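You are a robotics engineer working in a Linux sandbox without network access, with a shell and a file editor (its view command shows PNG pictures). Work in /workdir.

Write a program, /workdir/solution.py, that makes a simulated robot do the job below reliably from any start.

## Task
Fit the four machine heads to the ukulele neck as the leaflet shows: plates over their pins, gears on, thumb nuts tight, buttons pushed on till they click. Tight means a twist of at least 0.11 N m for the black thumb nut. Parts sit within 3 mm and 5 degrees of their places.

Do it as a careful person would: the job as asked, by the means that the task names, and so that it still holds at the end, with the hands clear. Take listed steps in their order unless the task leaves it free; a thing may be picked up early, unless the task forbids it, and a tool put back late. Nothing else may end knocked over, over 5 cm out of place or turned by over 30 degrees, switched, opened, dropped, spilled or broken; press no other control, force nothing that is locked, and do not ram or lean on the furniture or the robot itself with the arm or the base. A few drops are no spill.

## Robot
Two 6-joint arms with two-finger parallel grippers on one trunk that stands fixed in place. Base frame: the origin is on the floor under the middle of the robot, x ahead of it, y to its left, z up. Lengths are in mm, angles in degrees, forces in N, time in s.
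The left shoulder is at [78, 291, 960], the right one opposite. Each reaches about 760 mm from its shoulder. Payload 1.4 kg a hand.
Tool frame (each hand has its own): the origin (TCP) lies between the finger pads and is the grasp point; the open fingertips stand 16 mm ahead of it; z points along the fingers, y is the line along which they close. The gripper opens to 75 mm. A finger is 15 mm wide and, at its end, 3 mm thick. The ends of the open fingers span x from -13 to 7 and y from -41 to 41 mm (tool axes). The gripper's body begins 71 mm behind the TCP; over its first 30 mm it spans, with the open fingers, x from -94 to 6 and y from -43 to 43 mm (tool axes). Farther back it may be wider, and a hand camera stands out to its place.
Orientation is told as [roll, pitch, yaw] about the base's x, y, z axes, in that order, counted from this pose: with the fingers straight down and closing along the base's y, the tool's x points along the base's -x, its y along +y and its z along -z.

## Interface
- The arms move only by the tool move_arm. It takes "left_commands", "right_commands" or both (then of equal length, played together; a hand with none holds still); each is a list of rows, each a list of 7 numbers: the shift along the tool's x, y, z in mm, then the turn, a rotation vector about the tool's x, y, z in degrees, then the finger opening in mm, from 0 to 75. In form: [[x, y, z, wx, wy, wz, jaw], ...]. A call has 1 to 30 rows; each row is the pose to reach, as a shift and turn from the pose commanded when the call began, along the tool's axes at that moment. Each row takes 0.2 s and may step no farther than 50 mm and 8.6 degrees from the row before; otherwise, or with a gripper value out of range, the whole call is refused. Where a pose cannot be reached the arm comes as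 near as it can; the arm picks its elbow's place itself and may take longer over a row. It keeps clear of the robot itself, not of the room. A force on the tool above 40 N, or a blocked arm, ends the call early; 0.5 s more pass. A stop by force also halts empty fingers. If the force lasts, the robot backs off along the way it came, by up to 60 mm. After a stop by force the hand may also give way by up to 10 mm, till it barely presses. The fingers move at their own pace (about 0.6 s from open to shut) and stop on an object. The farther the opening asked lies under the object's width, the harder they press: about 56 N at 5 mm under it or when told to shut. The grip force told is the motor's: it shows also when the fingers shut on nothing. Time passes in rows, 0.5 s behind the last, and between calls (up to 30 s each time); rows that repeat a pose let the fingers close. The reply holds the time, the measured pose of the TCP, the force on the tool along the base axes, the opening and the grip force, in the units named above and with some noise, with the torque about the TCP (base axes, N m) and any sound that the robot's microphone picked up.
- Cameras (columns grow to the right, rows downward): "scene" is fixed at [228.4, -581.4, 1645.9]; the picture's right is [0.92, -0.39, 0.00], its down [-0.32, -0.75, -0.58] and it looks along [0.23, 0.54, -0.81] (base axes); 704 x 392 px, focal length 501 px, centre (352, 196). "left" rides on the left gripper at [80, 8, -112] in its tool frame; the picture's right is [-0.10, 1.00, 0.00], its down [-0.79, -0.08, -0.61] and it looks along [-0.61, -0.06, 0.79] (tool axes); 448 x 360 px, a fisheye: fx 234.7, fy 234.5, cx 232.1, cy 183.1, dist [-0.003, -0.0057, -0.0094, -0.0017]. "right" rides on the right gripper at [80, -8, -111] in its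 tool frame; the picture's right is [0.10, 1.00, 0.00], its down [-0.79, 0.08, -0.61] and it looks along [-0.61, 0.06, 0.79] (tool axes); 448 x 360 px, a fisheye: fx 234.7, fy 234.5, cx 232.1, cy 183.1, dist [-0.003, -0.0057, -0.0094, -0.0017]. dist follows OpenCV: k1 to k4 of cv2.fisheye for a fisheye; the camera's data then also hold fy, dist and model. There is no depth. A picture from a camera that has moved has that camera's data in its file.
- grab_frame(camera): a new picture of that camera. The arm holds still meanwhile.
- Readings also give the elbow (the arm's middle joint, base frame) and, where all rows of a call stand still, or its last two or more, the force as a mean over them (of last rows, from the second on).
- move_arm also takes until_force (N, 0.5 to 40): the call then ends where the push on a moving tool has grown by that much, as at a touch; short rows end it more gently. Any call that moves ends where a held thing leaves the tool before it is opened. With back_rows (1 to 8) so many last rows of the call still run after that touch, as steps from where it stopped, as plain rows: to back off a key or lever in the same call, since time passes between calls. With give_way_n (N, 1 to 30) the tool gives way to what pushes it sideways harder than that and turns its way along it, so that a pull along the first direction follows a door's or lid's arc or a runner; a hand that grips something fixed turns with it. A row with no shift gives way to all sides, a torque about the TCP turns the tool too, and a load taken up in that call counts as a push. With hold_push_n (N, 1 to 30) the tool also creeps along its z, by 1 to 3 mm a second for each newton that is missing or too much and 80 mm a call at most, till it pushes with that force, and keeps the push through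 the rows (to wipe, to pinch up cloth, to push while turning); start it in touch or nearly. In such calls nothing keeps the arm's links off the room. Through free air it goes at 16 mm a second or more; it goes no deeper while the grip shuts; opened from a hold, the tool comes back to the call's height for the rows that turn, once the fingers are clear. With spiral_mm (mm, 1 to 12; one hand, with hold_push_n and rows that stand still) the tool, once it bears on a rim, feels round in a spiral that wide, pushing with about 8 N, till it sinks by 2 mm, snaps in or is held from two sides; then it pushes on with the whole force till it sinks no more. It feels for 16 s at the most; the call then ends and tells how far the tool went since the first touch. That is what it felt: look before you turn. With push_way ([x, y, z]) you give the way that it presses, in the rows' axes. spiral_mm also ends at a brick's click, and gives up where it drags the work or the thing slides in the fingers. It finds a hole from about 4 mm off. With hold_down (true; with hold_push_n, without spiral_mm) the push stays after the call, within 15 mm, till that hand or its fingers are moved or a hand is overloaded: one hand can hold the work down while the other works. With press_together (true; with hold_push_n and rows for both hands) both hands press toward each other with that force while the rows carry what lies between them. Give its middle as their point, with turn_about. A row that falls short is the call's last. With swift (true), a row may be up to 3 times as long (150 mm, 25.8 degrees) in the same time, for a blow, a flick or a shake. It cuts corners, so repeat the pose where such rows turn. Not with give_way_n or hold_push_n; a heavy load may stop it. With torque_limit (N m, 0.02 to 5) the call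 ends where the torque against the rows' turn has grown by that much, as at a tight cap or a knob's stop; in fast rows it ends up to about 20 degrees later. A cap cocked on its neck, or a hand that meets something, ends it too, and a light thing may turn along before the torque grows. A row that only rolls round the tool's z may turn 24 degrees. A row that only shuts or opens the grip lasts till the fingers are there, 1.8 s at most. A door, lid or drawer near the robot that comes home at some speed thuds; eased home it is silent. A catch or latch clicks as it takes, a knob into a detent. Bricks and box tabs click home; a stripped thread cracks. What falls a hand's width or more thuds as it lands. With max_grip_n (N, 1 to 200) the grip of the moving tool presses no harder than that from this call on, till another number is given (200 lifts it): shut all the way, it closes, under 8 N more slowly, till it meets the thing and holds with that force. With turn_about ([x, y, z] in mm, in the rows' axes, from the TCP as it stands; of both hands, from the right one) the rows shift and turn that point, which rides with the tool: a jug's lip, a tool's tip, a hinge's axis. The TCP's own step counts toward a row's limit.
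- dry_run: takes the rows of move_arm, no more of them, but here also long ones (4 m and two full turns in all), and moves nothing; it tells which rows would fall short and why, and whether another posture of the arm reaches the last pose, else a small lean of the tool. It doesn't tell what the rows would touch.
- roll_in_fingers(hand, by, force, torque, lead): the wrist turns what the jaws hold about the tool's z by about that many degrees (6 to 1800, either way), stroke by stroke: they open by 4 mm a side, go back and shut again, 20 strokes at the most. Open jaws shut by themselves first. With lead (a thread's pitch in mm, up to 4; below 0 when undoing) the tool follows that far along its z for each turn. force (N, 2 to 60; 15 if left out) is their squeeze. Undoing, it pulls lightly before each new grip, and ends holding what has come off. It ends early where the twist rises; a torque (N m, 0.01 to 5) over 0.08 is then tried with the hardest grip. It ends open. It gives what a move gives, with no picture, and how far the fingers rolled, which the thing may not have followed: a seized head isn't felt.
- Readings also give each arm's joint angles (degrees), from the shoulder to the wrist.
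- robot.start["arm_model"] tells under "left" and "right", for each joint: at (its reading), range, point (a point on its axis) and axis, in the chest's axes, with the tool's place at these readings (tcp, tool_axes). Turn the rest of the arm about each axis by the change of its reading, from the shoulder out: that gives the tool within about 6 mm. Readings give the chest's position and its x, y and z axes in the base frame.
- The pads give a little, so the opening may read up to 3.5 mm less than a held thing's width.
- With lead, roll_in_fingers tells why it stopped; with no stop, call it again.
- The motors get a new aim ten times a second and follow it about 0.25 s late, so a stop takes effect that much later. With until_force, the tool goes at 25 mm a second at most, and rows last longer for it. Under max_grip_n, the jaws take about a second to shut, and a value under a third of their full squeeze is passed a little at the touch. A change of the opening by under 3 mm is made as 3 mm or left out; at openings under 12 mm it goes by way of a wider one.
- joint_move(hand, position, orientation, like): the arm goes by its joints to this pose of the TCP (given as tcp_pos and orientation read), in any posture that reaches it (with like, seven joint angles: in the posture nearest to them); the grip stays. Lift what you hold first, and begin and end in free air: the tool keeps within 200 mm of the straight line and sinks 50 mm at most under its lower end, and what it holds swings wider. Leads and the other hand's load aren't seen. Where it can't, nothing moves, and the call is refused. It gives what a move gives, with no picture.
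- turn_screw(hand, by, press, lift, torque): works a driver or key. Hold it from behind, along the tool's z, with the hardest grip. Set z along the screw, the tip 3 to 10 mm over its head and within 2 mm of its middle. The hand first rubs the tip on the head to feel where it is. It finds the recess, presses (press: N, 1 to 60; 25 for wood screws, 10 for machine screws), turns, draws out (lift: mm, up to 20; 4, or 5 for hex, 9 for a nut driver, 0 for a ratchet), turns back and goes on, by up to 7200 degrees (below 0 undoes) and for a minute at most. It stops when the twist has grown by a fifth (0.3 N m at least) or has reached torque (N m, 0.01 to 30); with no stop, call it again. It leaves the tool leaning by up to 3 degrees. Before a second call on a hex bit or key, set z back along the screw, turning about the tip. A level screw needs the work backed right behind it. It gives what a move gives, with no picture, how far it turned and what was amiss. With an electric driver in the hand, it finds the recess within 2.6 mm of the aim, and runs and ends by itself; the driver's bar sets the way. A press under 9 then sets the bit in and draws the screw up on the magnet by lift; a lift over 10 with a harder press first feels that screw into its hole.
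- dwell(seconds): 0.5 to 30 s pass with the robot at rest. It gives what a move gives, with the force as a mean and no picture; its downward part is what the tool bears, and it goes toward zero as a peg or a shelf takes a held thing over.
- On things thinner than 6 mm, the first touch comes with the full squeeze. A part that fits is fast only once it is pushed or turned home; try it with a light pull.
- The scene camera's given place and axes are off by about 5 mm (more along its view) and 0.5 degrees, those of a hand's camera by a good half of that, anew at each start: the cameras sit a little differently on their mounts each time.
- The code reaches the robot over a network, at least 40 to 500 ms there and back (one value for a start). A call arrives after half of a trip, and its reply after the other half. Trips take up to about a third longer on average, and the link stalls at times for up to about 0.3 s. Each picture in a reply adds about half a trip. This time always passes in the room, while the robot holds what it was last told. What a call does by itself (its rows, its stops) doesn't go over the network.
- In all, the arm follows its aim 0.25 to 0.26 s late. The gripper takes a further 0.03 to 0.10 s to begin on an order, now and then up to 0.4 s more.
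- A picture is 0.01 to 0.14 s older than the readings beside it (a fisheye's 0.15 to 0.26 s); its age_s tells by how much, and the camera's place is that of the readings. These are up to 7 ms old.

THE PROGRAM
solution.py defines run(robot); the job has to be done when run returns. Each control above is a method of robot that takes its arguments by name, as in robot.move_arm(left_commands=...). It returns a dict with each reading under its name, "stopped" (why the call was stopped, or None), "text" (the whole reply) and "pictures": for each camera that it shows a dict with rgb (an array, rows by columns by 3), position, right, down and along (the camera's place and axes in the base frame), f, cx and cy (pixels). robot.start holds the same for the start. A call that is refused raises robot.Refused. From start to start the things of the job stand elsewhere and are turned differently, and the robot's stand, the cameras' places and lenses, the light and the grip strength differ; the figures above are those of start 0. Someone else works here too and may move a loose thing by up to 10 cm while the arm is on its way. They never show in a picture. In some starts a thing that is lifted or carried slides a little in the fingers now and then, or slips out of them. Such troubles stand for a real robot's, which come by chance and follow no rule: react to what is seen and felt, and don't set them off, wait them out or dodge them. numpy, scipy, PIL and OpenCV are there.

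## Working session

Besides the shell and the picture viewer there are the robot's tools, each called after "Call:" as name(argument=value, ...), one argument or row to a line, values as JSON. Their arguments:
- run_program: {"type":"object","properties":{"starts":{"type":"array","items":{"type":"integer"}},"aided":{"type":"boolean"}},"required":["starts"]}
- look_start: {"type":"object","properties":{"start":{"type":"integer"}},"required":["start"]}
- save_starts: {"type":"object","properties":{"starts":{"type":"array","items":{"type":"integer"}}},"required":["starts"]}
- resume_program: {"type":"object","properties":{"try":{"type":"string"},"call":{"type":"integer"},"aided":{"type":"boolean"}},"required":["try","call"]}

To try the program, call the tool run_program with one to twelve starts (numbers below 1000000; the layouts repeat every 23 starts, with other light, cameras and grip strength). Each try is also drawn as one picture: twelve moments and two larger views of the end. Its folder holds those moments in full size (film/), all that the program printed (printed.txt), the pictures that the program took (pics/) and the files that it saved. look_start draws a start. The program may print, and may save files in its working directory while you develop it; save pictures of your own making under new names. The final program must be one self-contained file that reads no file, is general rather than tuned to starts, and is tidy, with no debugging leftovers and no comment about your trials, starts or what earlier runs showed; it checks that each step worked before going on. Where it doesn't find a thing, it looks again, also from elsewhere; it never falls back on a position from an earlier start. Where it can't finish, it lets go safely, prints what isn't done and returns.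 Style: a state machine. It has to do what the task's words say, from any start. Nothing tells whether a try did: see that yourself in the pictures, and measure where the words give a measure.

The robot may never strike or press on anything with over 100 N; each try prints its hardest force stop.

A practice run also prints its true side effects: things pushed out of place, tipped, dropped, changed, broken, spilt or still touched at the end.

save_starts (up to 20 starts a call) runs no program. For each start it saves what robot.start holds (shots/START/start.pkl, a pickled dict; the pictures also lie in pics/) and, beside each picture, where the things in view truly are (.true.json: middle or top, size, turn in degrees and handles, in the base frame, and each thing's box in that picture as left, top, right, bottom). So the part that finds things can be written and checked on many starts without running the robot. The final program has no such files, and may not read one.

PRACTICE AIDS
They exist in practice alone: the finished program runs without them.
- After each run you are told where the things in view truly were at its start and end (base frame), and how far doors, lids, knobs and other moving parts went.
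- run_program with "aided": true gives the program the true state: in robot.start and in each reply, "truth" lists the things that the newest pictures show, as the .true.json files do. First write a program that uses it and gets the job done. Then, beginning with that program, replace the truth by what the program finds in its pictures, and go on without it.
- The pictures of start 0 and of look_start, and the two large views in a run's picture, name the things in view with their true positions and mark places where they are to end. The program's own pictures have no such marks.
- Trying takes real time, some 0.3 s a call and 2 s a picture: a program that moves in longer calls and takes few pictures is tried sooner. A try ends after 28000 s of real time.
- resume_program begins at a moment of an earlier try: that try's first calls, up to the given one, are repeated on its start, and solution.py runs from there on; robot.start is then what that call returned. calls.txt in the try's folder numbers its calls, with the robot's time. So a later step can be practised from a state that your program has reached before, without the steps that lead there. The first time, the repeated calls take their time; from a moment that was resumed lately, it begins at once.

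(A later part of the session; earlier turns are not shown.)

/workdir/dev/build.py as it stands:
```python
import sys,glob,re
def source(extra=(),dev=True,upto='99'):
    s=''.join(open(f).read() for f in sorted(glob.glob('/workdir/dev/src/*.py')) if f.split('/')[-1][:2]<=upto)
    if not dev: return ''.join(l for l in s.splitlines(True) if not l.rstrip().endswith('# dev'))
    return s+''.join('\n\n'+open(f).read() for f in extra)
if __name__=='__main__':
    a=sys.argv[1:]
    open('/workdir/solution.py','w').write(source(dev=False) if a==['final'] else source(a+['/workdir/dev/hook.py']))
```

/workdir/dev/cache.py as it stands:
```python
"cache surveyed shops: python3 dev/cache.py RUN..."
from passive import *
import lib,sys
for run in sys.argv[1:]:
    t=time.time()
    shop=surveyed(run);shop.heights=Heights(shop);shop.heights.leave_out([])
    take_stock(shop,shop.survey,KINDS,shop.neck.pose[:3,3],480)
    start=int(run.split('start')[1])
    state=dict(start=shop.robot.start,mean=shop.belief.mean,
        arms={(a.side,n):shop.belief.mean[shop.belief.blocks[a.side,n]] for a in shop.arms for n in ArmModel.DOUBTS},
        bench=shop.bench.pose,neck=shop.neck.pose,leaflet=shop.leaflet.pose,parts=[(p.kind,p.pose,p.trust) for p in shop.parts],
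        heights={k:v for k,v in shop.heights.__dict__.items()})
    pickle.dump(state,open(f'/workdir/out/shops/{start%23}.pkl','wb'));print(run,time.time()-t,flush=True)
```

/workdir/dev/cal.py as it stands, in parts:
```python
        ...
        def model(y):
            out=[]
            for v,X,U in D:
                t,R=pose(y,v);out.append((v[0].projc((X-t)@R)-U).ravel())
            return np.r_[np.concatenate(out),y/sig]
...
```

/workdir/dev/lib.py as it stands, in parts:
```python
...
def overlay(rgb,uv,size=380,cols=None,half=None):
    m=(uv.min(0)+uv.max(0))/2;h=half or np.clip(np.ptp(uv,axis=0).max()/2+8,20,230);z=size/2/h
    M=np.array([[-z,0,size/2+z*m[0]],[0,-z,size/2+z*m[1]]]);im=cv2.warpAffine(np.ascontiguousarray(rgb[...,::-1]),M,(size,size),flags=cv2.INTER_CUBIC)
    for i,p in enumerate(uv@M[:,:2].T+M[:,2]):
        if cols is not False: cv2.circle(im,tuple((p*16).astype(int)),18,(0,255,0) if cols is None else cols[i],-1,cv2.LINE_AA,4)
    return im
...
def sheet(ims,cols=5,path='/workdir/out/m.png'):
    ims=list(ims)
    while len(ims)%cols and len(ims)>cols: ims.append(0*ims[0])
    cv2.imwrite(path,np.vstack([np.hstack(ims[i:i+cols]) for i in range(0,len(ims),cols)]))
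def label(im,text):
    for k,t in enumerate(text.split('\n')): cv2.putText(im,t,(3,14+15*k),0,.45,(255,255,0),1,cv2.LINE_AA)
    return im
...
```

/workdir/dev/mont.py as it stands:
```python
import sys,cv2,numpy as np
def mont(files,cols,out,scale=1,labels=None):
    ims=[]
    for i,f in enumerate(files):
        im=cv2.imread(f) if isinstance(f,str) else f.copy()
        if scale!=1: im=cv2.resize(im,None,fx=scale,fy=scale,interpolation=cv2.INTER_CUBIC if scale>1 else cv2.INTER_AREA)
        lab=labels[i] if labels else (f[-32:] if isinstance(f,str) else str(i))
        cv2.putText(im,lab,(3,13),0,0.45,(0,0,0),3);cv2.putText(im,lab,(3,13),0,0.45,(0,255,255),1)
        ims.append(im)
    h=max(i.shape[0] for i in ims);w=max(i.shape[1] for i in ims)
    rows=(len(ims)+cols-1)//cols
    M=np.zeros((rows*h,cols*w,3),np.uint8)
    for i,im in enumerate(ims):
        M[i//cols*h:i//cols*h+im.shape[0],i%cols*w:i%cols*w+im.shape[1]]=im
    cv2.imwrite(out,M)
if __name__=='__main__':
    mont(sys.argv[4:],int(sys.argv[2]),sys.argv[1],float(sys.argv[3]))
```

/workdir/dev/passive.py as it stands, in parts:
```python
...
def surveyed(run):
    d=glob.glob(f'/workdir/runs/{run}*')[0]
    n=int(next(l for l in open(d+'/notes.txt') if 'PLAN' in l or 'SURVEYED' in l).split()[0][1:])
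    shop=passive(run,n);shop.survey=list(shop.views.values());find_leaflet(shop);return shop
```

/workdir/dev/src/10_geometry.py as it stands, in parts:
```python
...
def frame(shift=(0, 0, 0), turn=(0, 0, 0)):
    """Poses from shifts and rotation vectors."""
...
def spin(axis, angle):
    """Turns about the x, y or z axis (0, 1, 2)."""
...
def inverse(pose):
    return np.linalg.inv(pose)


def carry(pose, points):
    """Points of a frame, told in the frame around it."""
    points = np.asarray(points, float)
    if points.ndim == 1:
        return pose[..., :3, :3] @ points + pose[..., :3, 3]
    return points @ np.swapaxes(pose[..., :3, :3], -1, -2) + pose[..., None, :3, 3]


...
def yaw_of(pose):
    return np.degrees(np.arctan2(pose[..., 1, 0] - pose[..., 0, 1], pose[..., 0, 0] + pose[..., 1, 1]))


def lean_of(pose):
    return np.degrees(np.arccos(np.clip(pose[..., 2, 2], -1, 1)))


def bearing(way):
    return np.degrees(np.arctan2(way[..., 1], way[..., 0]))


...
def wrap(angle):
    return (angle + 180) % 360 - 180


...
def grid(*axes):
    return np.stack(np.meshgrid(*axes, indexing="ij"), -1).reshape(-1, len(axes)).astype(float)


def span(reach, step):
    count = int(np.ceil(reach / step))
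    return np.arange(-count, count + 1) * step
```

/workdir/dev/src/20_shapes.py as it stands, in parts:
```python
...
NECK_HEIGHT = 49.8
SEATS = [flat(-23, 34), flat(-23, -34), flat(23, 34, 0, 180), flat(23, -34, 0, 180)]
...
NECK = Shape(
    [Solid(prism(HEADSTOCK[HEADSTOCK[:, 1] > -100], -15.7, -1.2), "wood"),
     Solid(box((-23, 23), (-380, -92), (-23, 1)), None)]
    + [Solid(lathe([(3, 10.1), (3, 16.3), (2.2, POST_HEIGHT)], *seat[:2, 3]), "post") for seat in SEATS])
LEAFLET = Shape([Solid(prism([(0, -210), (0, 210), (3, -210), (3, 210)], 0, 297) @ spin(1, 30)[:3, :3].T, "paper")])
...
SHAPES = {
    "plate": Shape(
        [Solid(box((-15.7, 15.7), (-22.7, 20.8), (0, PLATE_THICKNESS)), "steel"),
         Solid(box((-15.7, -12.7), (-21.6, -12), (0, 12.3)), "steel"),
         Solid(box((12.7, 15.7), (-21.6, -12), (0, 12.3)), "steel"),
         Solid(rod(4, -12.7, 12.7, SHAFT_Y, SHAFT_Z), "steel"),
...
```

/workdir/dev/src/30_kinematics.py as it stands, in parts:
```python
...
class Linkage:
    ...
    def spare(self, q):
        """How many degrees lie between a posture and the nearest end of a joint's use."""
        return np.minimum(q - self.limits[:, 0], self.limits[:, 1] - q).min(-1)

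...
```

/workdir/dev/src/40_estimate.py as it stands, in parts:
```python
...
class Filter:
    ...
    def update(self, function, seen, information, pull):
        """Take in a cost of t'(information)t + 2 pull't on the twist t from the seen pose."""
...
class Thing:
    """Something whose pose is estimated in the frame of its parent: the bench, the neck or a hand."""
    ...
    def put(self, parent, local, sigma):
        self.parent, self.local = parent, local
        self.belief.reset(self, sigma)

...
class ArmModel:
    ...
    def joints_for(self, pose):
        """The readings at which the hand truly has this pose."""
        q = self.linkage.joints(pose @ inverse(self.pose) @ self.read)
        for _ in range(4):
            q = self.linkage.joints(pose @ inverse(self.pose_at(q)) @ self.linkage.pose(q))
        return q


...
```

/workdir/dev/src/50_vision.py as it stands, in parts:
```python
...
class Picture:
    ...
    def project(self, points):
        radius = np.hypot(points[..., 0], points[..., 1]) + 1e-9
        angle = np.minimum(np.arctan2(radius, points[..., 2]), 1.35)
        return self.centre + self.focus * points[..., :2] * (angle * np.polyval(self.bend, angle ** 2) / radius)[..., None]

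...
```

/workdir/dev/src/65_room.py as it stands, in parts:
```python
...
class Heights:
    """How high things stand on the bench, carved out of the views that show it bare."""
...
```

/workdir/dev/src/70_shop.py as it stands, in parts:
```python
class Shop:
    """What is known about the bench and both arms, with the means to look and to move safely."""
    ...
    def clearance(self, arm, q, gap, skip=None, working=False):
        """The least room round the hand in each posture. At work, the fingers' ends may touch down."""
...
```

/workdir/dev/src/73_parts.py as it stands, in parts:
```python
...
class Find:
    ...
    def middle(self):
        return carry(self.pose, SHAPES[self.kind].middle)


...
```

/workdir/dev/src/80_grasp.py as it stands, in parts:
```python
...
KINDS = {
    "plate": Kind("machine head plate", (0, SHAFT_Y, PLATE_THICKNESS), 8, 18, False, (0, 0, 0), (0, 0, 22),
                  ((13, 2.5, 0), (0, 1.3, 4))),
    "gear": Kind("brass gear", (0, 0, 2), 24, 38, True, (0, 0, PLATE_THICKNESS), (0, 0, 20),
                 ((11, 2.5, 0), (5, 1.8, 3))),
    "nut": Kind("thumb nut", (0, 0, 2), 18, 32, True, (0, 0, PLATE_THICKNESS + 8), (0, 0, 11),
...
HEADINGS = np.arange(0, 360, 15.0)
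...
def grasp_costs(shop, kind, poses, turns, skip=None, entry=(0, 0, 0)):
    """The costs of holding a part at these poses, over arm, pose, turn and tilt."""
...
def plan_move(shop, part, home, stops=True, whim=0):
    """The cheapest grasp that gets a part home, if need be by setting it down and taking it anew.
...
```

```bash
cd /workdir && (python3 dev/cache.py 025_start3 025_start7 > out/c1.txt 2>&1 &) ; python3 dev/cache.py 025_start10; sleep 20; ls out/shops | sort -n | tr '\n' ' '; cat >> dev/lib.py <<'EOF'
def load_shop(layout):
    "a shop as surveyed, without views"
    s=pickle.load(open(f'/workdir/out/shops/{layout}.pkl','rb'))
    class R: start=s['start']
    shop=Shop(R())
    for k,v in s['arms'].items(): shop.belief.mean[shop.belief.blocks[k]]=v
    shop.bench=Thing(shop.belief,'bench',None,None,s['bench'],np.zeros(6))
    shop.neck=Thing(shop.belief,'neck',NECK,shop.bench,inverse(s['bench'])@s['neck'],np.zeros(6))
    shop.leaflet=Thing(shop.belief,'leaflet',LEAFLET,shop.bench,inverse(s['bench'])@s['leaflet'],np.zeros(6))
    for kind,pose,trust in s['parts']:
        p=Thing(shop.belief,kind,SHAPES[kind],shop.bench,inverse(s['bench'])@pose,np.zeros(6));p.trust=trust;shop.parts.append(p)
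    shop.heights=Heights.__new__(Heights);shop.heights.__dict__.update(s['heights'])
    return shop
NAMES={'machine head':'plate','brass gear':'gear','black thumb nut':'nut','tuning button':'button'}
def truths(layout):
    out={}
    for f in glob.glob(f'/workdir/shots/{layout}/pics/*.true.json'):
        d=json.load(open(f));d=d if isinstance(d,list) else next(v for v in d.values() if isinstance(v,list))
        for t in d: out[t['name'],tuple(t['centre'])]=t
    return list(out.values())
EOF
cat > dev/t1.py <<'EOF'
from lib import *
for L in range(23):
    shop=load_shop(L);T=[t for t in truths(L)]
    tp=[t for t in T if t['name'] in NAMES]
    # rigid fit
    A,B=[],[]
    for t in tp:
        c=[p for p in shop.parts if p.kind==NAMES[t['name']] and p.trust>.5]
        if c:
            p=min(c,key=lambda p:np.linalg.norm(p.middle[:2]-t['centre'][:2]))
            if np.linalg.norm(p.middle[:2]-t['centre'][:2])<35: A.append(t['centre'][:2]);B.append(p.middle[:2])
    M=np.linalg.lstsq(np.c_[A,np.ones(len(A))],np.array(B),rcond=None)[0]
    used=set();miss=[];tr={k:[] for k in KINDS}
    for t in tp:
        x=np.r_[t['centre'][:2],1]@M;c=[p for p in shop.parts if np.linalg.norm(p.middle[:2]-x)<10]
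        if c and c[0].kind==NAMES[t['name']]:
            used.add(c[0]);tr[c[0].kind].append(c[0].trust)
            if c[0].kind in('plate','button') and abs(wrap(yaw_of(c[0].pose)-t['yaw']-90))>12: miss.append(('yaw',c[0].kind,round(wrap(yaw_of(c[0].pose)-t['yaw']-90))))
        else: miss.append((t['name'],t['centre'][:2],[p.kind for p in c]))
    extra=[]
    for p in shop.parts:
        if p not in used and p.trust>.55:
            near=[t['name'] for t in T if np.linalg.norm(np.r_[t['centre'][:2],1]@M-p.middle[:2])<15]
            extra.append((p.kind,round(float(p.trust),2),p.middle[:2].round().astype(int).tolist(),*near))
    print(L,len(tp),'neck',shop.neck.pose[:3,3].round(),round(yaw_of(shop.neck.pose)),'min',{k:round(float(min(v)),2) for k,v in tr.items()},'MISS',miss,'EXTRA',extra)
EOF
python3 dev/t1.py
```

```text
025_start10 44.06472969055176
0.pkl 1.pkl 2.pkl 3.pkl 4.pkl 5.pkl 6.pkl 8.pkl 9.pkl 10.pkl 11.pkl 12.pkl 13.pkl 14.pkl 15.pkl 16.pkl 17.pkl 18.pkl 19.pkl 20.pkl 21.pkl 22.pkl 0 15 neck [540.  17. 785.] 1 min {'plate': 0.73, 'gear': 0.83, 'nut': 0.9, 'button': 1.0} MISS [('brass gear', [596.0, -118.0], [])] EXTRA [('nut', 0.58, [711, 434])]
1 16 neck [562. -38. 783.] 1 min {'plate': 0.74, 'gear': 0.81, 'nut': 0.98, 'button': 0.97} MISS [('yaw', 'button', -113)] EXTRA [('nut', 0.71, [865, -49])]
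2 16 neck [ 438. -109.  791.] -3 min {'plate': 0.81, 'gear': 0.58, 'nut': 0.8, 'button': 0.99} MISS [] EXTRA [('button', 0.6, [26, -438])]
3 16 neck [485.   4. 792.] -1 min {'plate': 0.74, 'gear': 0.66, 'nut': 0.93, 'button': 1.0} MISS [('yaw', 'button', -113)] EXTRA [('nut', 0.59, [347, 336])]
4 16 neck [445.   9. 785.] 0 min {'plate': 0.74, 'gear': 0.49, 'nut': 0.81, 'button': 1.0} MISS [] EXTRA []
5 15 neck [540. -41. 782.] 0 min {'plate': 0.79, 'gear': 0.67, 'nut': 0.89, 'button': 1.0} MISS [] EXTRA [('nut', 1.0, [609, -59]), ('nut', 0.82, [396, 290], 'fuse cap'), ('nut', 0.67, [732, 382])]
6 16 neck [440. -87. 793.] 0 min {'plate': 0.72, 'gear': 0.86, 'nut': 0.88, 'button': 1.0} MISS [] EXTRA [('button', 0.62, [40, -80]), ('button', 0.58, [2, -533]), ('nut', 0.57, [754, -52])]Traceback (most recent call last):
  File "/workdir/dev/t1.py", line 3, in <module>
    shop=load_shop(L);T=[t for t in truths(L)]
  File "/workdir/dev/lib.py", line 50, in load_shop
    s=pickle.load(open(f'/workdir/out/shops/{layout}.pkl','rb'))
                  ~~~~^^^^^^^^^^^^^^^^^^^^^^^^^^^^^^^^^^^^^^^^^
FileNotFoundError: [Errno 2] No such file or directory: '/workdir/out/shops/7.pkl'
```

```bash
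cd /workdir && sleep 20; python3 dev/t1.py | tail -16
```

```text
7 16 neck [498.   7. 784.] 0 min {'plate': 0.68, 'gear': 0.92, 'nut': 1.0, 'button': 0.98} MISS [] EXTRA []
8 15 neck [441. -49. 783.] -1 min {'plate': 0.77, 'gear': 0.85, 'nut': 0.58, 'button': 1.0} MISS [] EXTRA [('nut', 0.97, [649, 144]), ('button', 0.68, [668, -5])]
9 16 neck [537. -57. 784.] -2 min {'plate': 0.7, 'gear': 0.81, 'nut': 0.87, 'button': 0.99} MISS [] EXTRA []
10 16 neck [503.  11. 783.] 0 min {'plate': 0.77, 'gear': 0.82, 'nut': 0.99, 'button': 0.97} MISS [('black thumb nut', [455.0, -86.0], []), ('yaw', 'button', -110)] EXTRA [('nut', 0.58, [361, 342])]
11 16 neck [544.  10. 784.] 0 min {'plate': 0.7, 'gear': 0.78, 'nut': 0.93, 'button': 0.99} MISS [] EXTRA [('button', 0.67, [624, 452]), ('nut', 0.64, [846, 127]), ('nut', 0.59, [401, 342])]
12 15 neck [483. -40. 784.] 0 min {'plate': 0.74, 'gear': 0.91, 'nut': 0.79, 'button': 1.0} MISS [] EXTRA [('nut', 0.94, [539, -72]), ('button', 0.6, [742, -347])]
13 15 neck [448.   9. 788.] 0 min {'plate': 0.74, 'gear': 0.76, 'nut': 1.0, 'button': 1.0} MISS [] EXTRA [('nut', 0.88, [510, -50]), ('nut', 0.82, [750, 72]), ('button', 0.75, [651, 488]), ('nut', 0.67, [630, 481]), ('nut', 0.59, [305, 340])]
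14 16 neck [ 425. -347.  790.] -46 min {'plate': 0.62, 'gear': 0.85, 'nut': 0.84, 'button': 0.95} MISS [('yaw', 'button', -113)] EXTRA [('nut', 0.77, [564, -14]), ('nut', 0.57, [815, -101])]
15 16 neck [538. -56. 786.] -2 min {'plate': 0.79, 'gear': 0.8, 'nut': 0.79, 'button': 0.99} MISS [('yaw', 'button', 114)] EXTRA [('nut', 0.58, [404, 278]), ('button', 0.57, [811, -355])]
16 15 neck [448. -41. 784.] 0 min {'plate': 0.8, 'gear': 0.55, 'nut': 0.9, 'button': 1.0} MISS [] EXTRA [('gear', 0.95, [668, 147]), ('nut', 0.62, [305, 291])]
17 16 neck [553. -50. 783.] -1 min {'plate': 0.79, 'gear': 0.71, 'nut': 0.96, 'button': 1.0} MISS [('yaw', 'button', -121)] EXTRA [('nut', 0.55, [416, 284])]
18 16 neck [479. 292. 787.] 45 min {'plate': 0.71, 'gear': 0.8, 'nut': 0.9, 'button': 1.0} MISS [] EXTRA [('nut', 0.93, [140, 421]), ('nut', 0.73, [68, 755]), ('nut', 0.64, [172, 653]), ('nut', 0.62, [203, 662])]
19 16 neck [442. -93. 787.] 0 min {'plate': 0.8, 'gear': 0.72, 'nut': 0.63, 'button': 1.0} MISS [] EXTRA [('button', 0.69, [25, -85]), ('nut', 0.59, [753, -41]), ('nut', 0.58, [299, 238])]
20 16 neck [534. -46. 792.] 0 min {'plate': 0.69, 'gear': 0.71, 'nut': 0.85, 'button': 0.96} MISS [('yaw', 'button', -140)] EXTRA [('nut', 0.55, [396, 290])]
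21 15 neck [539. -42. 787.] 0 min {'plate': 0.78, 'gear': 0.75, 'nut': 0.83, 'button': 1.0} MISS [] EXTRA [('gear', 0.83, [588, -121]), ('button', 0.77, [804, -318]), ('button', 0.55, [499, 234])]
22 16 neck [558. -60. 787.] -2 min {'plate': 0.73, 'gear': 0.87, 'nut': 0.95, 'button': 1.0} MISS [] EXTRA [('nut', 0.8, [425, 276]), ('nut', 0.75, [858, -161]), ('button', 0.6, [527, 215])]
```

```bash
cd /workdir && cat > dev/t2.py <<'EOF'
from lib import *
import sys
def real_parts(shop,L):
    out=[]
    for k in KINDS:
        c=sorted([p for p in shop.parts if p.kind==k],key=lambda p:-p.trust)
        out+=[p for p in c if p.trust>.45][:4]
    return out
for L in map(int,sys.argv[1:]):
    shop=load_shop(L);shop.parts=real_parts(shop,L);t=time.time()
    print('LAYOUT',L,'neck',shop.neck.pose[:3,3].round(),round(yaw_of(shop.neck.pose)))
    for kind in KINDS:
        line=[]
        for seat in range(4):
            home=shop.neck.pose@SEATS[seat]@frame(KINDS[kind].home)
            loose=[p for p in shop.parts if p.kind==kind and p.parent is shop.bench]
            if not loose: continue
            part=min(loose,key=lambda p:plan_move(shop,p,home,False).cost)
            pl=plan_move(shop,part,home)
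            turns=HEADINGS if KINDS[kind].is_round else np.array([0.,180])
            tk=grasp_costs(shop,kind,part.pose[None],turns,part).min()
            line.append(f"{part.middle[:2].round().astype(int)} {pl.grasp.arm.side[0]} t{pl.grasp.tilt:.0f} {'D' if pl.direct else 'via'} {pl.cost:.0f}"+(' NOTAKE' if not np.isfinite(tk) else ''))
            part.put(shop.neck,SEATS[seat]@frame(KINDS[kind].home),np.zeros(6))
        print('  ',kind,' | '.join(line),flush=True)
EOF
python3 dev/t2.py 0 1 2 3 4 5 6 7 8 9 10 11 > out/a.txt & python3 dev/t2.py 12 13 14 15 16 17 18 19 20 21 22 > out/b.txt; wait; cat out/a.txt out/b.txt
```

```text
LAYOUT 0 neck [540.  17. 785.] 1
   plate [412 -91] l t20 D 7 | [ 458 -233] r t20 D 7 | [454  -1] r t40 via 22 | [ 390 -167] r t10 via 18
   gear [422 146] l t15 D 5 | [312  37] r t20 D 6 | [667 248] l t30 D 9
   nut [600 203] l t20 D 6 | [564 142] l t30 D 8 | [507 121] l t40 D 15 | [711 434] l t-30 D inf NOTAKE
   button [470 194] l t10 D 5 | [371  42] r t10 D 5 | [465  74] r t45 via 24 | [365 121] l t10 via 20
LAYOUT 1 neck [562. -38. 783.] 1
   plate [ 438 -198] r t25 D 8 | [ 429 -133] r t15 D 6 | [ 373 -278] r t-5 via 20 | [ 457 -278] r t10 via 18
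   gear [575 230] l t25 D 7 | [443   7] r t20 D 6 | [383 175] r t35 D 9 | [585  95] l t40 D 11
   nut [489  92] l t25 D 7 | [355 -74] r t20 D 6 | [490 139] l t35 D 9 | [440 -70] r t25 D 8
   button [ 369 -141] r t15 D 6 | [376  75] r t10 D 5 | [504  12] l t-30 D inf NOTAKE | [488 -52] l t-30 D inf NOTAKE
LAYOUT 2 neck [ 438. -109.  791.] -3
   plate [ 294 -339] r t5 D 5 | [ 283 -424] r t0 D 6 | [ 262 -252] r t-10 via 16 | [ 351 -186] r t40 via 21
   gear [243  98] r t10 D 5 | [398   2] r t5 D 5 | [406  78] r t10 D 5 | [499 -34] r t10 D 13
   nut [324  46] r t10 D 5 | [ 349 -123] r t5 D 5 | [ 509 -139] r t15 D 7 | [596  71] l t35 D 9
   button [339 101] r t10 D 5 | [302 -53] r t5 D 6 | [344 -75] l t20 via 16 | [ 243 -137] r t-20 via 18
LAYOUT 3 neck [485.   4. 792.] -1
   plate [ 370 -228] r t15 D 6 | [ 363 -145] r t10 D 5 | [394 -46] l t10 D 12 | [ 406 -312] r t15 via 18
   gear [384 207] l t10 D 5 | [551 205] l t15 D 6 | [391 127] l t15 D 6 | [617 235] l t25 D 7
   nut [501 188] l t10 D 5 | [376  36] r t10 D 5 | [322 212] l t15 D 6 | [ 440 -138] l t45 D 15
   button [268 -70] l t10 D 5 | [277 101] r t-5 D 10 | [267  15] l t-30 D inf | [292 160] l t-30 D inf
LAYOUT 4 neck [445.   9. 785.] 0
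   plate [328 -76] l t10 D 5 | [ 287 -219] r t0 D 6 | [ 376 -154] r t25 via 17 | [ 377 -305] r t45 via 21
   gear [349  -1] l t10 D 5 | [329  90] r t10 D 5 | [472 193] l t10 D 5 | [514 117] l t15 D 6
   nut [233 154] l t10 D 5 | [578 227] l t15 D 5 | [671 285] l t35 D 10 | [203 246] l t-30 D 30
   button [379 129] r t25 D 9 | [278  77] r t-5 D 10 | [226  76] r t40 D 12 | [ 246 -109] r t-20 via 21
LAYOUT 5 neck [540. -41. 782.] 0
   plate [ 406 -199] r t20 D 7 | [ 397 -131] r t10 D 5 | [ 356 -350] r t5 via 17 | [ 464 -277] r t35 via 22
   gear [435  83] r t20 D 7 | [316 -79] r t15 D 5 | [ 341 -221] r t30 D 8 | [534 184] l t40 D 10
   nut [462 132] l t20 D 7 | [551 244] l t30 D 8 | [600 138] l t30 D 8 | [609 -59] l t-30 D inf NOTAKE
   button [402 -55] r t10 D 5 | [334   8] r t10 D 5 | [404 130] l t10 via 20 | [437  16] l t10 via 19
LAYOUT 6 neck [440. -87. 793.] 0
   plate [ 312 -255] r t10 D 5 | [ 330 -431] r t10 D 5 | [ 352 -322] r t10 via 14 | [ 325 -176] r t10 via 14
   gear [439  40] r t10 D 5 | [359 -57] r t0 D 7 | [570 107] l t20 D 7 | [222 -92] r t-10 D 8
   nut [383 103] l t10 D 5 | [372   0] r t5 D 8 | [220  -5] r t-15 D 9 | [211  88] r t-30 D 12
   button [ 325 -107] r t10 D 5 | [307   6] r t5 D 5 | [272  59] r t-10 via 18 | [ 234 -143] r t-25 via 19
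LAYOUT 7 neck [498.   7. 784.] 0
   plate [409 -18] r t30 D 9 | [ 341 -212] r t5 D 6 | [ 424 -119] r t45 via 21 | [ 423 -207] r t40 via 22
   gear [418 139] l t10 D 5 | [ 296 -143] r t10 D 5 | [354 222] l t15 D 6 | [503 210] l t25 D 7
   nut [296 -75] l t10 D 5 | [285 130] r t10 D 5 | [416 194] l t15 D 6 | [392  40] r t20 D 6
   button [364  95] l t10 D 5 | [353 165] l t10 D 5 | [303 -29] l t-30 D inf | [437  49] l t-30 D inf NOTAKE
LAYOUT 8 neck [441. -49. 783.] -1
   plate [ 321 -198] r t10 D 5 | [ 301 -285] r t5 D 5 | [ 365 -428] l t-30 D inf NOTAKE | [ 296 -130] r t5 via 14
   gear [319  82] l t10 D 5 | [376  63] r t10 D 5 | [373 -59] l t40 D 11 | [ 386 -207] r t40 D 10
   nut [331 141] l t10 D 5 | [329  34] r t10 D 5 | [222  31] r t-10 D 9 | [649 144] l t35 D 9
   button [ 359 -119] r t30 D 9 | [267  75] r t-10 D 9 | [256 -70] r t-20 via 21 | [269 137] l t-10 via 19
LAYOUT 9 neck [537. -57. 784.] -2
   plate [ 429 -162] r t15 D 6 | [ 345 -263] r t10 D 5 | [ 432 -400] r t10 via 19 | [467 -51] l t45 via 23
   gear [321 179] r t20 D 6 | [519  55] l t40 D 11 | [571  52] l t45 D 13 | [747 177] l t-30 D inf NOTAKE
   nut [ 365 -188] r t20 D 6 | [456  14] r t5 D 6 | [594 104] l t30 D 8 | [ 600 -161] r t20 D 12
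   button [ 344 -123] r t10 D 5 | [390  18] r t10 D 5 | [427  66] l t10 via 20 | [429 136] l t10 via 18
LAYOUT 10 neck [503.  11. 783.] 0
   plate [388 -75] l t15 D 6 | [ 426 -157] r t20 D 8 | [ 394 -349] r t35 via 19 | [ 343 -181] r t0 via 17
   gear [384 231] l t10 D 5 | [286 126] r t10 D 5 | [418 102] l t20 D 7 | [410  -7] r t20 D 7
   nut [407 157] l t10 D 5 | [311 212] l t15 D 6 | [361 342] l t15 D 6 | [585 202] l t25 D 7
   button [458 199] l t10 D 5 | [323 -67] r t10 D 5 | [326   8] r t45 D 13 | [348 146] l t10 via 18
LAYOUT 11 neck [544.  10. 784.] 0
   plate [400 -75] l t20 D 7 | [ 393 -159] r t15 D 7 | [ 476 -168] r t40 via 24 | [ 367 -240] r t5 via 19
   gear [435 142] l t15 D 6 | [453  38] r t25 D 7 | [673 289] l t35 D 11 | [507 120] l t35 D 11
   nut [566 199] l t15 D 6 | [516 208] l t25 D 7 | [477 187] l t25 D 7 | [478 -78] r t45 D 11
   button [402 221] l t10 D 5 | [367  17] r t10 D 5 | [410  76] l t10 via 19 | [355 103] l t10 via 20
LAYOUT 12 neck [483. -40. 784.] 0
   plate [ 336 -275] r t10 D 5 | [ 341 -209] r t5 D 5 | [402 -32] r t45 via 21 | [ 420 -370] r t45 via 21
   gear [ 260 -133] r t10 D 5 | [527 152] l t20 D 7 | [665 144] l t35 D 9 | [448  76] r t20 D 9
   nut [263  74] r t10 D 5 | [515  90] l t20 D 7 | [621 138] l t30 D 8 | [539 -72] l t-30 D inf NOTAKE
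   button [326 -45] l t10 D 5 | [395  75] r t15 D 6 | [290 130] l t-5 via 19 | [422  27] l t45 via 24
LAYOUT 13 neck [448.   9. 788.] 0
   plate [ 285 -131] l t5 D 6 | [ 368 -231] r t15 D 7 | [368 -75] r t40 via 19 | [ 378 -316] r t40 via 20
   gear [501 153] l t10 D 5 | [566 260] l t10 D 5 | [365  85] l t5 D 7 | [224 -11] r t10 D 8
   nut [525 205] l t10 D 5 | [326 217] l t10 D 5 | [395 157] l t10 D 5 | [510 -50] r t10 D 16
   button [288 107] l t-5 D 8 | [370  24] r t45 D 14 | [251 189] l t-15 via 19 | [240  91] l t-25 via 21
LAYOUT 14 neck [ 425. -347.  790.] -46
   plate [ 103 -536] r t15 D 8 | [ 214 -360] l t-30 D inf NOTAKE | [ 170 -435] l t-30 D inf NOTAKE | [ 295 -339] l t-30 D inf NOTAKE
   gear [ 520 -137] r t10 D 5 | [ 348 -118] r t10 D 5 | [ 394 -277] r t-5 D 8 | [ 191 -295] l t-30 D inf NOTAKE
   nut [ 496 -219] r t10 D 5 | [451 -76] r t10 D 5 | [ 565 -215] r t10 D 5 | [476  14] r t15 D 5
   button [ 421 -125] r t10 D 5 | [ 418 -202] r t10 D 5 | [ 274 -258] l t-30 D inf | [ 361 -229] l t-30 D inf
LAYOUT 15 neck [538. -56. 786.] -2
   plate [ 426 -296] r t15 D 6 | [ 429 -197] r t10 D 5 | [ 436 -128] r t15 via 19 | [ 352 -233] r t0 via 18
   gear [568  97] l t25 D 7 | [484  74] r t25 D 8 | [ 602 -199] r t25 D 15 | [583  37] l t-30 D inf NOTAKE
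   nut [342 165] r t20 D 6 | [438 170] r t30 D 9 | [657 178] l t35 D 9 | [470 -20] r t40 D 10
   button [352 113] r t10 D 5 | [427  24] r t10 D 5 | [422 -33] l t10 via 20 | [452 122] l t10 via 18
LAYOUT 16 neck [448. -41. 784.] 0
   plate [ 323 -341] r t10 D 5 | [ 326 -130] r t10 D 5 | [364 -51] l t-10 via 20 | [ 268 -257] r t-5 via 15
   gear [317 180] l t10 D 5 | [ 251 -149] r t10 D 5 | [365  30] r t10 D 7 | [668 147] l t35 D 10
   nut [390 144] l t10 D 5 | [323 100] r t10 D 5 | [522 163] l t15 D 5 | [ 388 -234] r t35 D 9
   button [301 -19] r t0 D 6 | [278 -73] r t-10 D 9 | [247  82] r t30 D 9 | [267 141] l t15 via 17
LAYOUT 17 neck [553. -50. 783.] -1
   plate [ 452 -366] r t20 D 7 | [ 404 -286] r t15 D 6 | [ 453 -126] r t35 via 23 | [ 396 -213] r t10 via 17
   gear [ 369 -133] r t20 D 7 | [330  49] r t15 D 5 | [445 116] r t30 D 8 | [648 151] l t40 D 11
   nut [337 -89] r t20 D 7 | [378 188] r t25 D 8 | [588  89] l t35 D 9 | [484 -26] r t40 D 10
   button [429 -10] r t10 D 5 | [369 -23] r t10 D 5 | [388 131] l t45 D 12 | [402  43] l t10 via 19
LAYOUT 18 neck [479. 292. 787.] 45
   plate [455 144] l t25 D 8 | [530 125] l t30 D 8 | [628 -45] r t40 via 28 | [574  65] r t45 via 28
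   gear [324 273] l t10 D 5 | [532 461] l t10 D 5 | [479 413] l t-5 D 9 | [503 194] l t-30 D inf NOTAKE
   nut [442 436] l t10 D 5 | [403 278] l t45 D 11 | [204 281] l t-30 D 18 | [140 421] l t-30 D inf NOTAKE
   button [316 151] l t10 D 5 | [360 126] l t10 D 5 | [444 217] l t-30 D inf | [257 228] l t-30 D inf
LAYOUT 19 neck [442. -93. 787.] 0
   plate [ 321 -401] r t10 D 5 | [ 315 -259] r t10 D 5 | [ 265 -325] r t-10 via 16 | [ 318 -182] r t10 via 14
   gear [343 -44] r t10 D 5 | [409  86] r t10 D 5 | [ 508 -136] r t10 D 7 | [ 209 -157] r t-30 D 12
   nut [302 106] r t10 D 5 | [338  24] r t10 D 5 | [512  90] l t20 D 6 | [ 367 -117] r t-10 D 9
   button [353  77] r t10 D 5 | [271  22] r t-10 D 9 | [266 -34] l t-15 via 18 | [263 -98] l t20 via 15
LAYOUT 20 neck [534. -46. 792.] 0
   plate [ 380 -338] r t15 D 6 | [ 348 -245] r t10 D 5 | [ 370 -132] r t10 via 17 | [ 463 -196] r t30 via 21
   gear [381 189] l t20 D 6 | [638  86] l t35 D 9 | [745  86] l t-30 D inf NOTAKE | [595  36] l t-30 D inf NOTAKE
   nut [315  61] r t15 D 6 | [ 399 -192] r t10 D 5 | [551  77] l t30 D 8 | [763 132] l t-30 D inf NOTAKE
   button [411  11] r t10 D 5 | [473  53] l t30 D 8 | [483 118] l t40 D 11 | [470 -82] l t45 via 38
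LAYOUT 21 neck [539. -42. 787.] 0
   plate [ 404 -134] r t20 D 7 | [ 428 -213] r t10 D 5 | [ 413 -354] r t10 via 17 | [ 451 -285] r t10 via 17
   gear [427  -3] l t20 D 6 | [ 318 -202] r t15 D 5 | [543  82] l t30 D 9 | [ 588 -121] l t-30 D inf NOTAKE
   nut [427  53] r t20 D 6 | [641 136] l t30 D 8 | [ 491 -187] r t45 D 12 | [ 487 -119] l t-30 D inf NOTAKE
   button [380 -19] r t10 D 5 | [ 327 -108] r t10 D 5 | [438 -67] r t25 via 22 | [449 162] l t10 via 19
LAYOUT 22 neck [558. -60. 787.] -2
   plate [ 468 -329] r t20 D 7 | [ 405 -230] r t15 D 6 | [ 468 -142] r t35 via 24 | [ 481 -236] r t30 via 22
   gear [344  60] r t20 D 7 | [456 -75] r t15 D 5 | [608 160] l t35 D 10 | [601  96] l t45 D 12
   nut [334 167] r t20 D 7 | [ 373 -152] r t15 D 5 | [506  86] r t30 D 8 | [490  39] r t30 D 9
   button [401  -4] r t10 D 5 | [449  73] r t20 D 7 | [468 -12] l t25 via 26 | [497 141] l t10 via 19
```

```bash
cd /workdir && python3 -c "
import pickle,numpy as np
np.set_printoptions(suppress=True,precision=1)
s=pickle.load(open('shots/0/start.pkl','rb'))
m=s['arm_model']['right']
print(np.array(m['range']))
" ; cat > dev/t3.py <<'EOF'
from lib import *
shop=load_shop(20);l=shop.arms[1].linkage
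print(l.foot,l.offset,l.upper,l.fore,l.crook,l.drop,l.tool,l.limits)
EOF
python3 dev/t3.py; ls runs/024_start20/film runs/021_start14/film; python3 -c "
import cv2,numpy as np,glob
ims=[cv2.imread(f'shots/{k}/pics/000_scene.png') for k in (20,14,21,1)]
cv2.imwrite('out/m.png',np.vstack([np.hstack(ims[:2]),np.hstack(ims[2:])]))"
```

```text
[[-148.  173.]
 [ -88.  118.]
 [   0.    0.]
 [   2.  175.]
 [ -88.   88.]
 [   2.  178.]
 [-118.  118.]]
[  60.  -300.   960.2] 20.012496096189505 263.96293300385946 252.31603199162754 -13.775609942406518 74.06206440734537 [ 44.06  -0.01 166.27] [[-148.    173.  ]
 [ -88.    118.  ]
 [  21.78  175.  ]
 [ -88.     88.  ]
 [   2.    178.  ]
 [-118.    118.  ]]
runs/021_start14/film:
00_0s.png
01_15s.png
02_30s.png
03_43s.png
04_55s.png
05_67s.png
06_84s.png
07_94s.png
08_110s.png
09_127s.png
10_142s.png
11_173s.png

runs/024_start20/film:
00_0s.png
01_14s.png
02_25s.png
03_40s.png
04_50s.png
05_64s.png
06_88s.png
07_102s.png
08_116s.png
09_137s.png
10_153s.png
11_171s.png
```

View /workdir/out/m.png

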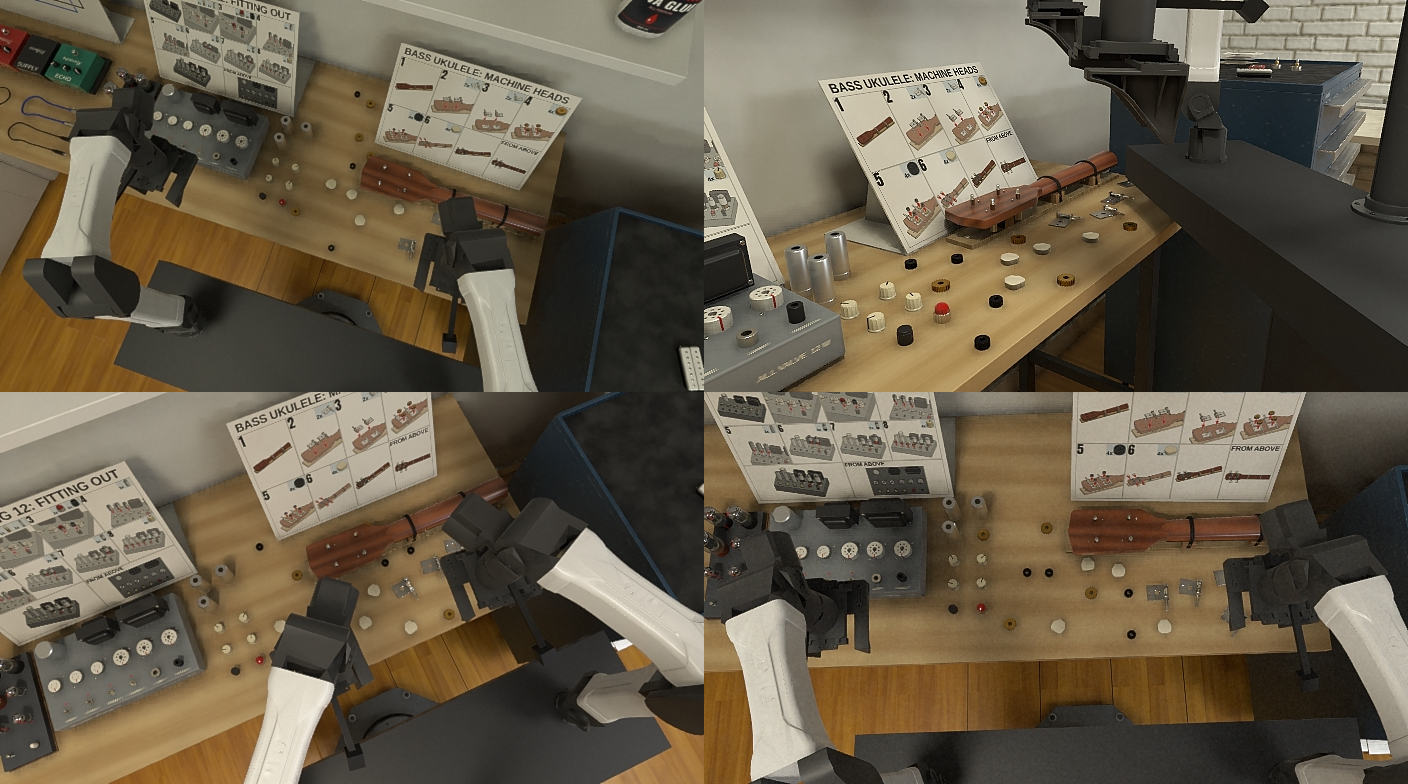

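```bash
cd /workdir && cat > dev/t3.py <<'EOF'
from lib import *
import sys
CORN=grid((6.7,-4),(-3,3),[17.0])
def pokes(arm,place,options):
    R=spin(2,bearing(place-arm.linkage.foot))[...,None,:,:]@spin(1,180-options[:,0])@spin(0,options[:,1])@spin(2,options[:,2])
    c=carry(R,CORN);low=np.take_along_axis(c,c[...,2].argmin(-1)[...,None,None],-2)[...,0,:]
    R[...,:3,3]=np.asarray(place)[...,None,:]-low
    return R
opts=grid(np.arange(-50,71,10),span(45,15),span(110,22))
for L,xy in [(20,(745,86)),(20,(595,36)),(20,(763,132)),(20,(470,-82)),(9,(747,177)),(5,(609,-59)),(12,(539,-72)),(15,(583,37)),(21,(588,-121)),(21,(487,-119)),(18,(503,194)),(1,(504,12)),(1,(488,-52)),(7,(437,49)),(8,(365,-428)),(14,(214,-360)),(14,(170,-435)),(14,(295,-339)),(14,(191,-295))]:
    shop=load_shop(L);part=min(shop.parts,key=lambda p:np.linalg.norm(p.middle[:2]-xy));shop.parts=[p for p in shop.parts if p.trust>.6]
    top=part.middle+[0,0,part.shape.middle[2]]
    out=[]
    for arm in shop.arms:
        P=pokes(arm,top,opts);q=arm.model.joints_for(P);sp=arm.linkage.spare(q);ok=sp>4.5
        room=np.full(len(P),-99.);
        if ok.any(): room[ok]=shop.clearance(arm,q[ok],0,part,True)
        good=ok&(room>2)
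        b=np.argmax(np.where(good,np.minimum(room,10)-lean_of(P@spin(1,180))/10,room-100))
        out.append(f'{arm.side[0]} n={good.sum()} best {opts[b]} lean {lean_of(P[b]@spin(1,180)):.0f} room {room[b]:.1f} spare {sp[b]:.0f}')
    print(L,part.kind,xy,carry(inverse(shop.neck.pose),part.middle)[:2].round(),' | '.join(out))
EOF
python3 dev/t3.py
```

```text
20 gear (745, 86) [209. 134.] l n=22 best [  50.    0. -110.] lean 50 room 16.2 spare 9 | r n=0 best [ -50.  -45. -110.] lean 63 room -99.0 spare -473
20 gear (595, 36) [60. 82.] l n=13 best [ 40.  30. -44.] lean 48 room 6.5 spare 32 | r n=0 best [  20.    0. -110.] lean 20 room -5.2 spare 8
20 nut (763, 132) [227. 180.] l n=18 best [  50.    0. -110.] lean 50 room 18.2 spare 9 | r n=0 best [ -50.  -45. -110.] lean 63 room -99.0 spare -530
20 button (470, -82) [-64. -36.] l n=155 best [10.  0. 88.] lean 10 room 11.3 spare 16 | r n=217 best [   0.    0. -110.] lean 0 room 11.9 spare 14
9 gear (747, 177) [202. 241.] l n=5 best [  50.  -15. -110.] lean 52 room 9.6 spare 8 | r n=0 best [ -50.  -45. -110.] lean 63 room -99.0 spare -577
5 nut (609, -59) [ 69. -19.] l n=0 best [ 40.  15. -66.] lean 42 room -5.1 spare 9 | r n=2 best [ 30. -15.  22.] lean 33 room 5.2 spare 12
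12 nut (539, -72) [ 57. -31.] l n=0 best [ 40.  30. -44.] lean 48 room 1.0 spare 22 | r n=0 best [10.  0. 44.] lean 10 room 1.3 spare 8
15 gear (583, 37) [42. 94.] l n=0 best [ 60.   0. -88.] lean 60 room 1.4 spare 35 | r n=0 best [ 50.  30. -66.] lean 56 room 1.8 spare 31
21 gear (588, -121) [ 49. -79.] l n=0 best [  30.  -15. -110.] lean 33 room -18.2 spare 9 | r n=0 best [ 40. -45.  44.] lean 57 room -7.2 spare 23
21 nut (487, -119) [-52. -77.] l n=5 best [ 30.  15. 110.] lean 33 room 2.5 spare 7 | r n=4 best [ 60.   0. -88.] lean 60 room 2.3 spare 21
18 gear (503, 194) [-53. -86.] l n=15 best [10.  0. 88.] lean 10 room 2.0 spare 39 | r n=20 best [ 50.  30. 110.] lean 56 room 3.1 spare 6
1 button (504, 12) [-58.  51.] l n=142 best [ 20.  15. 110.] lean 25 room 7.7 spare 5 | r n=119 best [   0.    0. -110.] lean 0 room 7.2 spare 15
1 button (488, -52) [-74. -13.] l n=199 best [10.  0. 88.] lean 10 room 21.6 spare 22 | r n=248 best [   0.    0. -110.] lean 0 room 22.5 spare 15
7 button (437, 49) [-61.  42.] l n=187 best [ 20.  15. 110.] lean 25 room 10.5 spare 8 | r n=159 best [   0.    0. -110.] lean 0 room 10.8 spare 17
8 plate (365, -428) [ -72. -381.] l n=0 best [ -50.  -45. -110.] lean 63 room -99.0 spare -508 | r n=81 best [ 20.   0. -22.] lean 20 room 9.6 spare 46
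14 plate (214, -360) [-137. -161.] l n=10 best [ 50.  15. -44.] lean 52 room 14.1 spare 15 | r n=113 best [-10.   0. -88.] lean 10 room 13.4 spare 26
14 plate (170, -435) [-112. -245.] l n=0 best [70. 30. 88.] lean 73 room -6.9 spare 21 | r n=87 best [-20.   0.  66.] lean 20 room 17.5 spare 41
14 plate (295, -339) [-95. -88.] l n=45 best [  40.   15. -110.] lean 42 room 13.0 spare 12 | r n=244 best [   0.    0. -110.] lean 0 room 40.8 spare 17
14 gear (191, -295) [-200. -132.] l n=12 best [ 40.  30. -22.] lean 48 room 21.7 spare 21 | r n=110 best [-30.   0. -88.] lean 30 room 22.9 spare 36
```

```bash
cd /workdir && cat > dev/t4.py <<'EOF'
from passive import *
shop=surveyed('021_start14')
ims=[]
for n,v in shop.views.items():
    into=inverse(v.camera)@shop.neck.pose
    c=inverse(into)[:3,3]
    if c[2]/np.hypot(*c[:2])<1.0 and np.linalg.norm(c)<420:
        pts=np.vstack([np.c_[np.full(25,x),np.linspace(-400,80,25),np.full(25,-NECK_HEIGHT)] for x in(-35,35)]+[np.c_[np.linspace(-35,35,8),np.full(8,80),np.full(8,-NECK_HEIGHT)]])
        uv=v.picture.project(carry(into,pts));rgb=(255*(v.picture.light/255)**(1/2.2)).round().astype(np.uint8)
        print(n,c);ims.append(label(overlay(rgb,uv,500),str(n)))
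sheet(ims[:6],3)
EOF
python3 dev/t4.py
```

```text
13 [-342.43  -67.07  178.  ]
19 [-303.51   92.73  243.7 ]
23 [-241.1   261.71  186.34]
38 [-147.65 -125.19  101.34]
```

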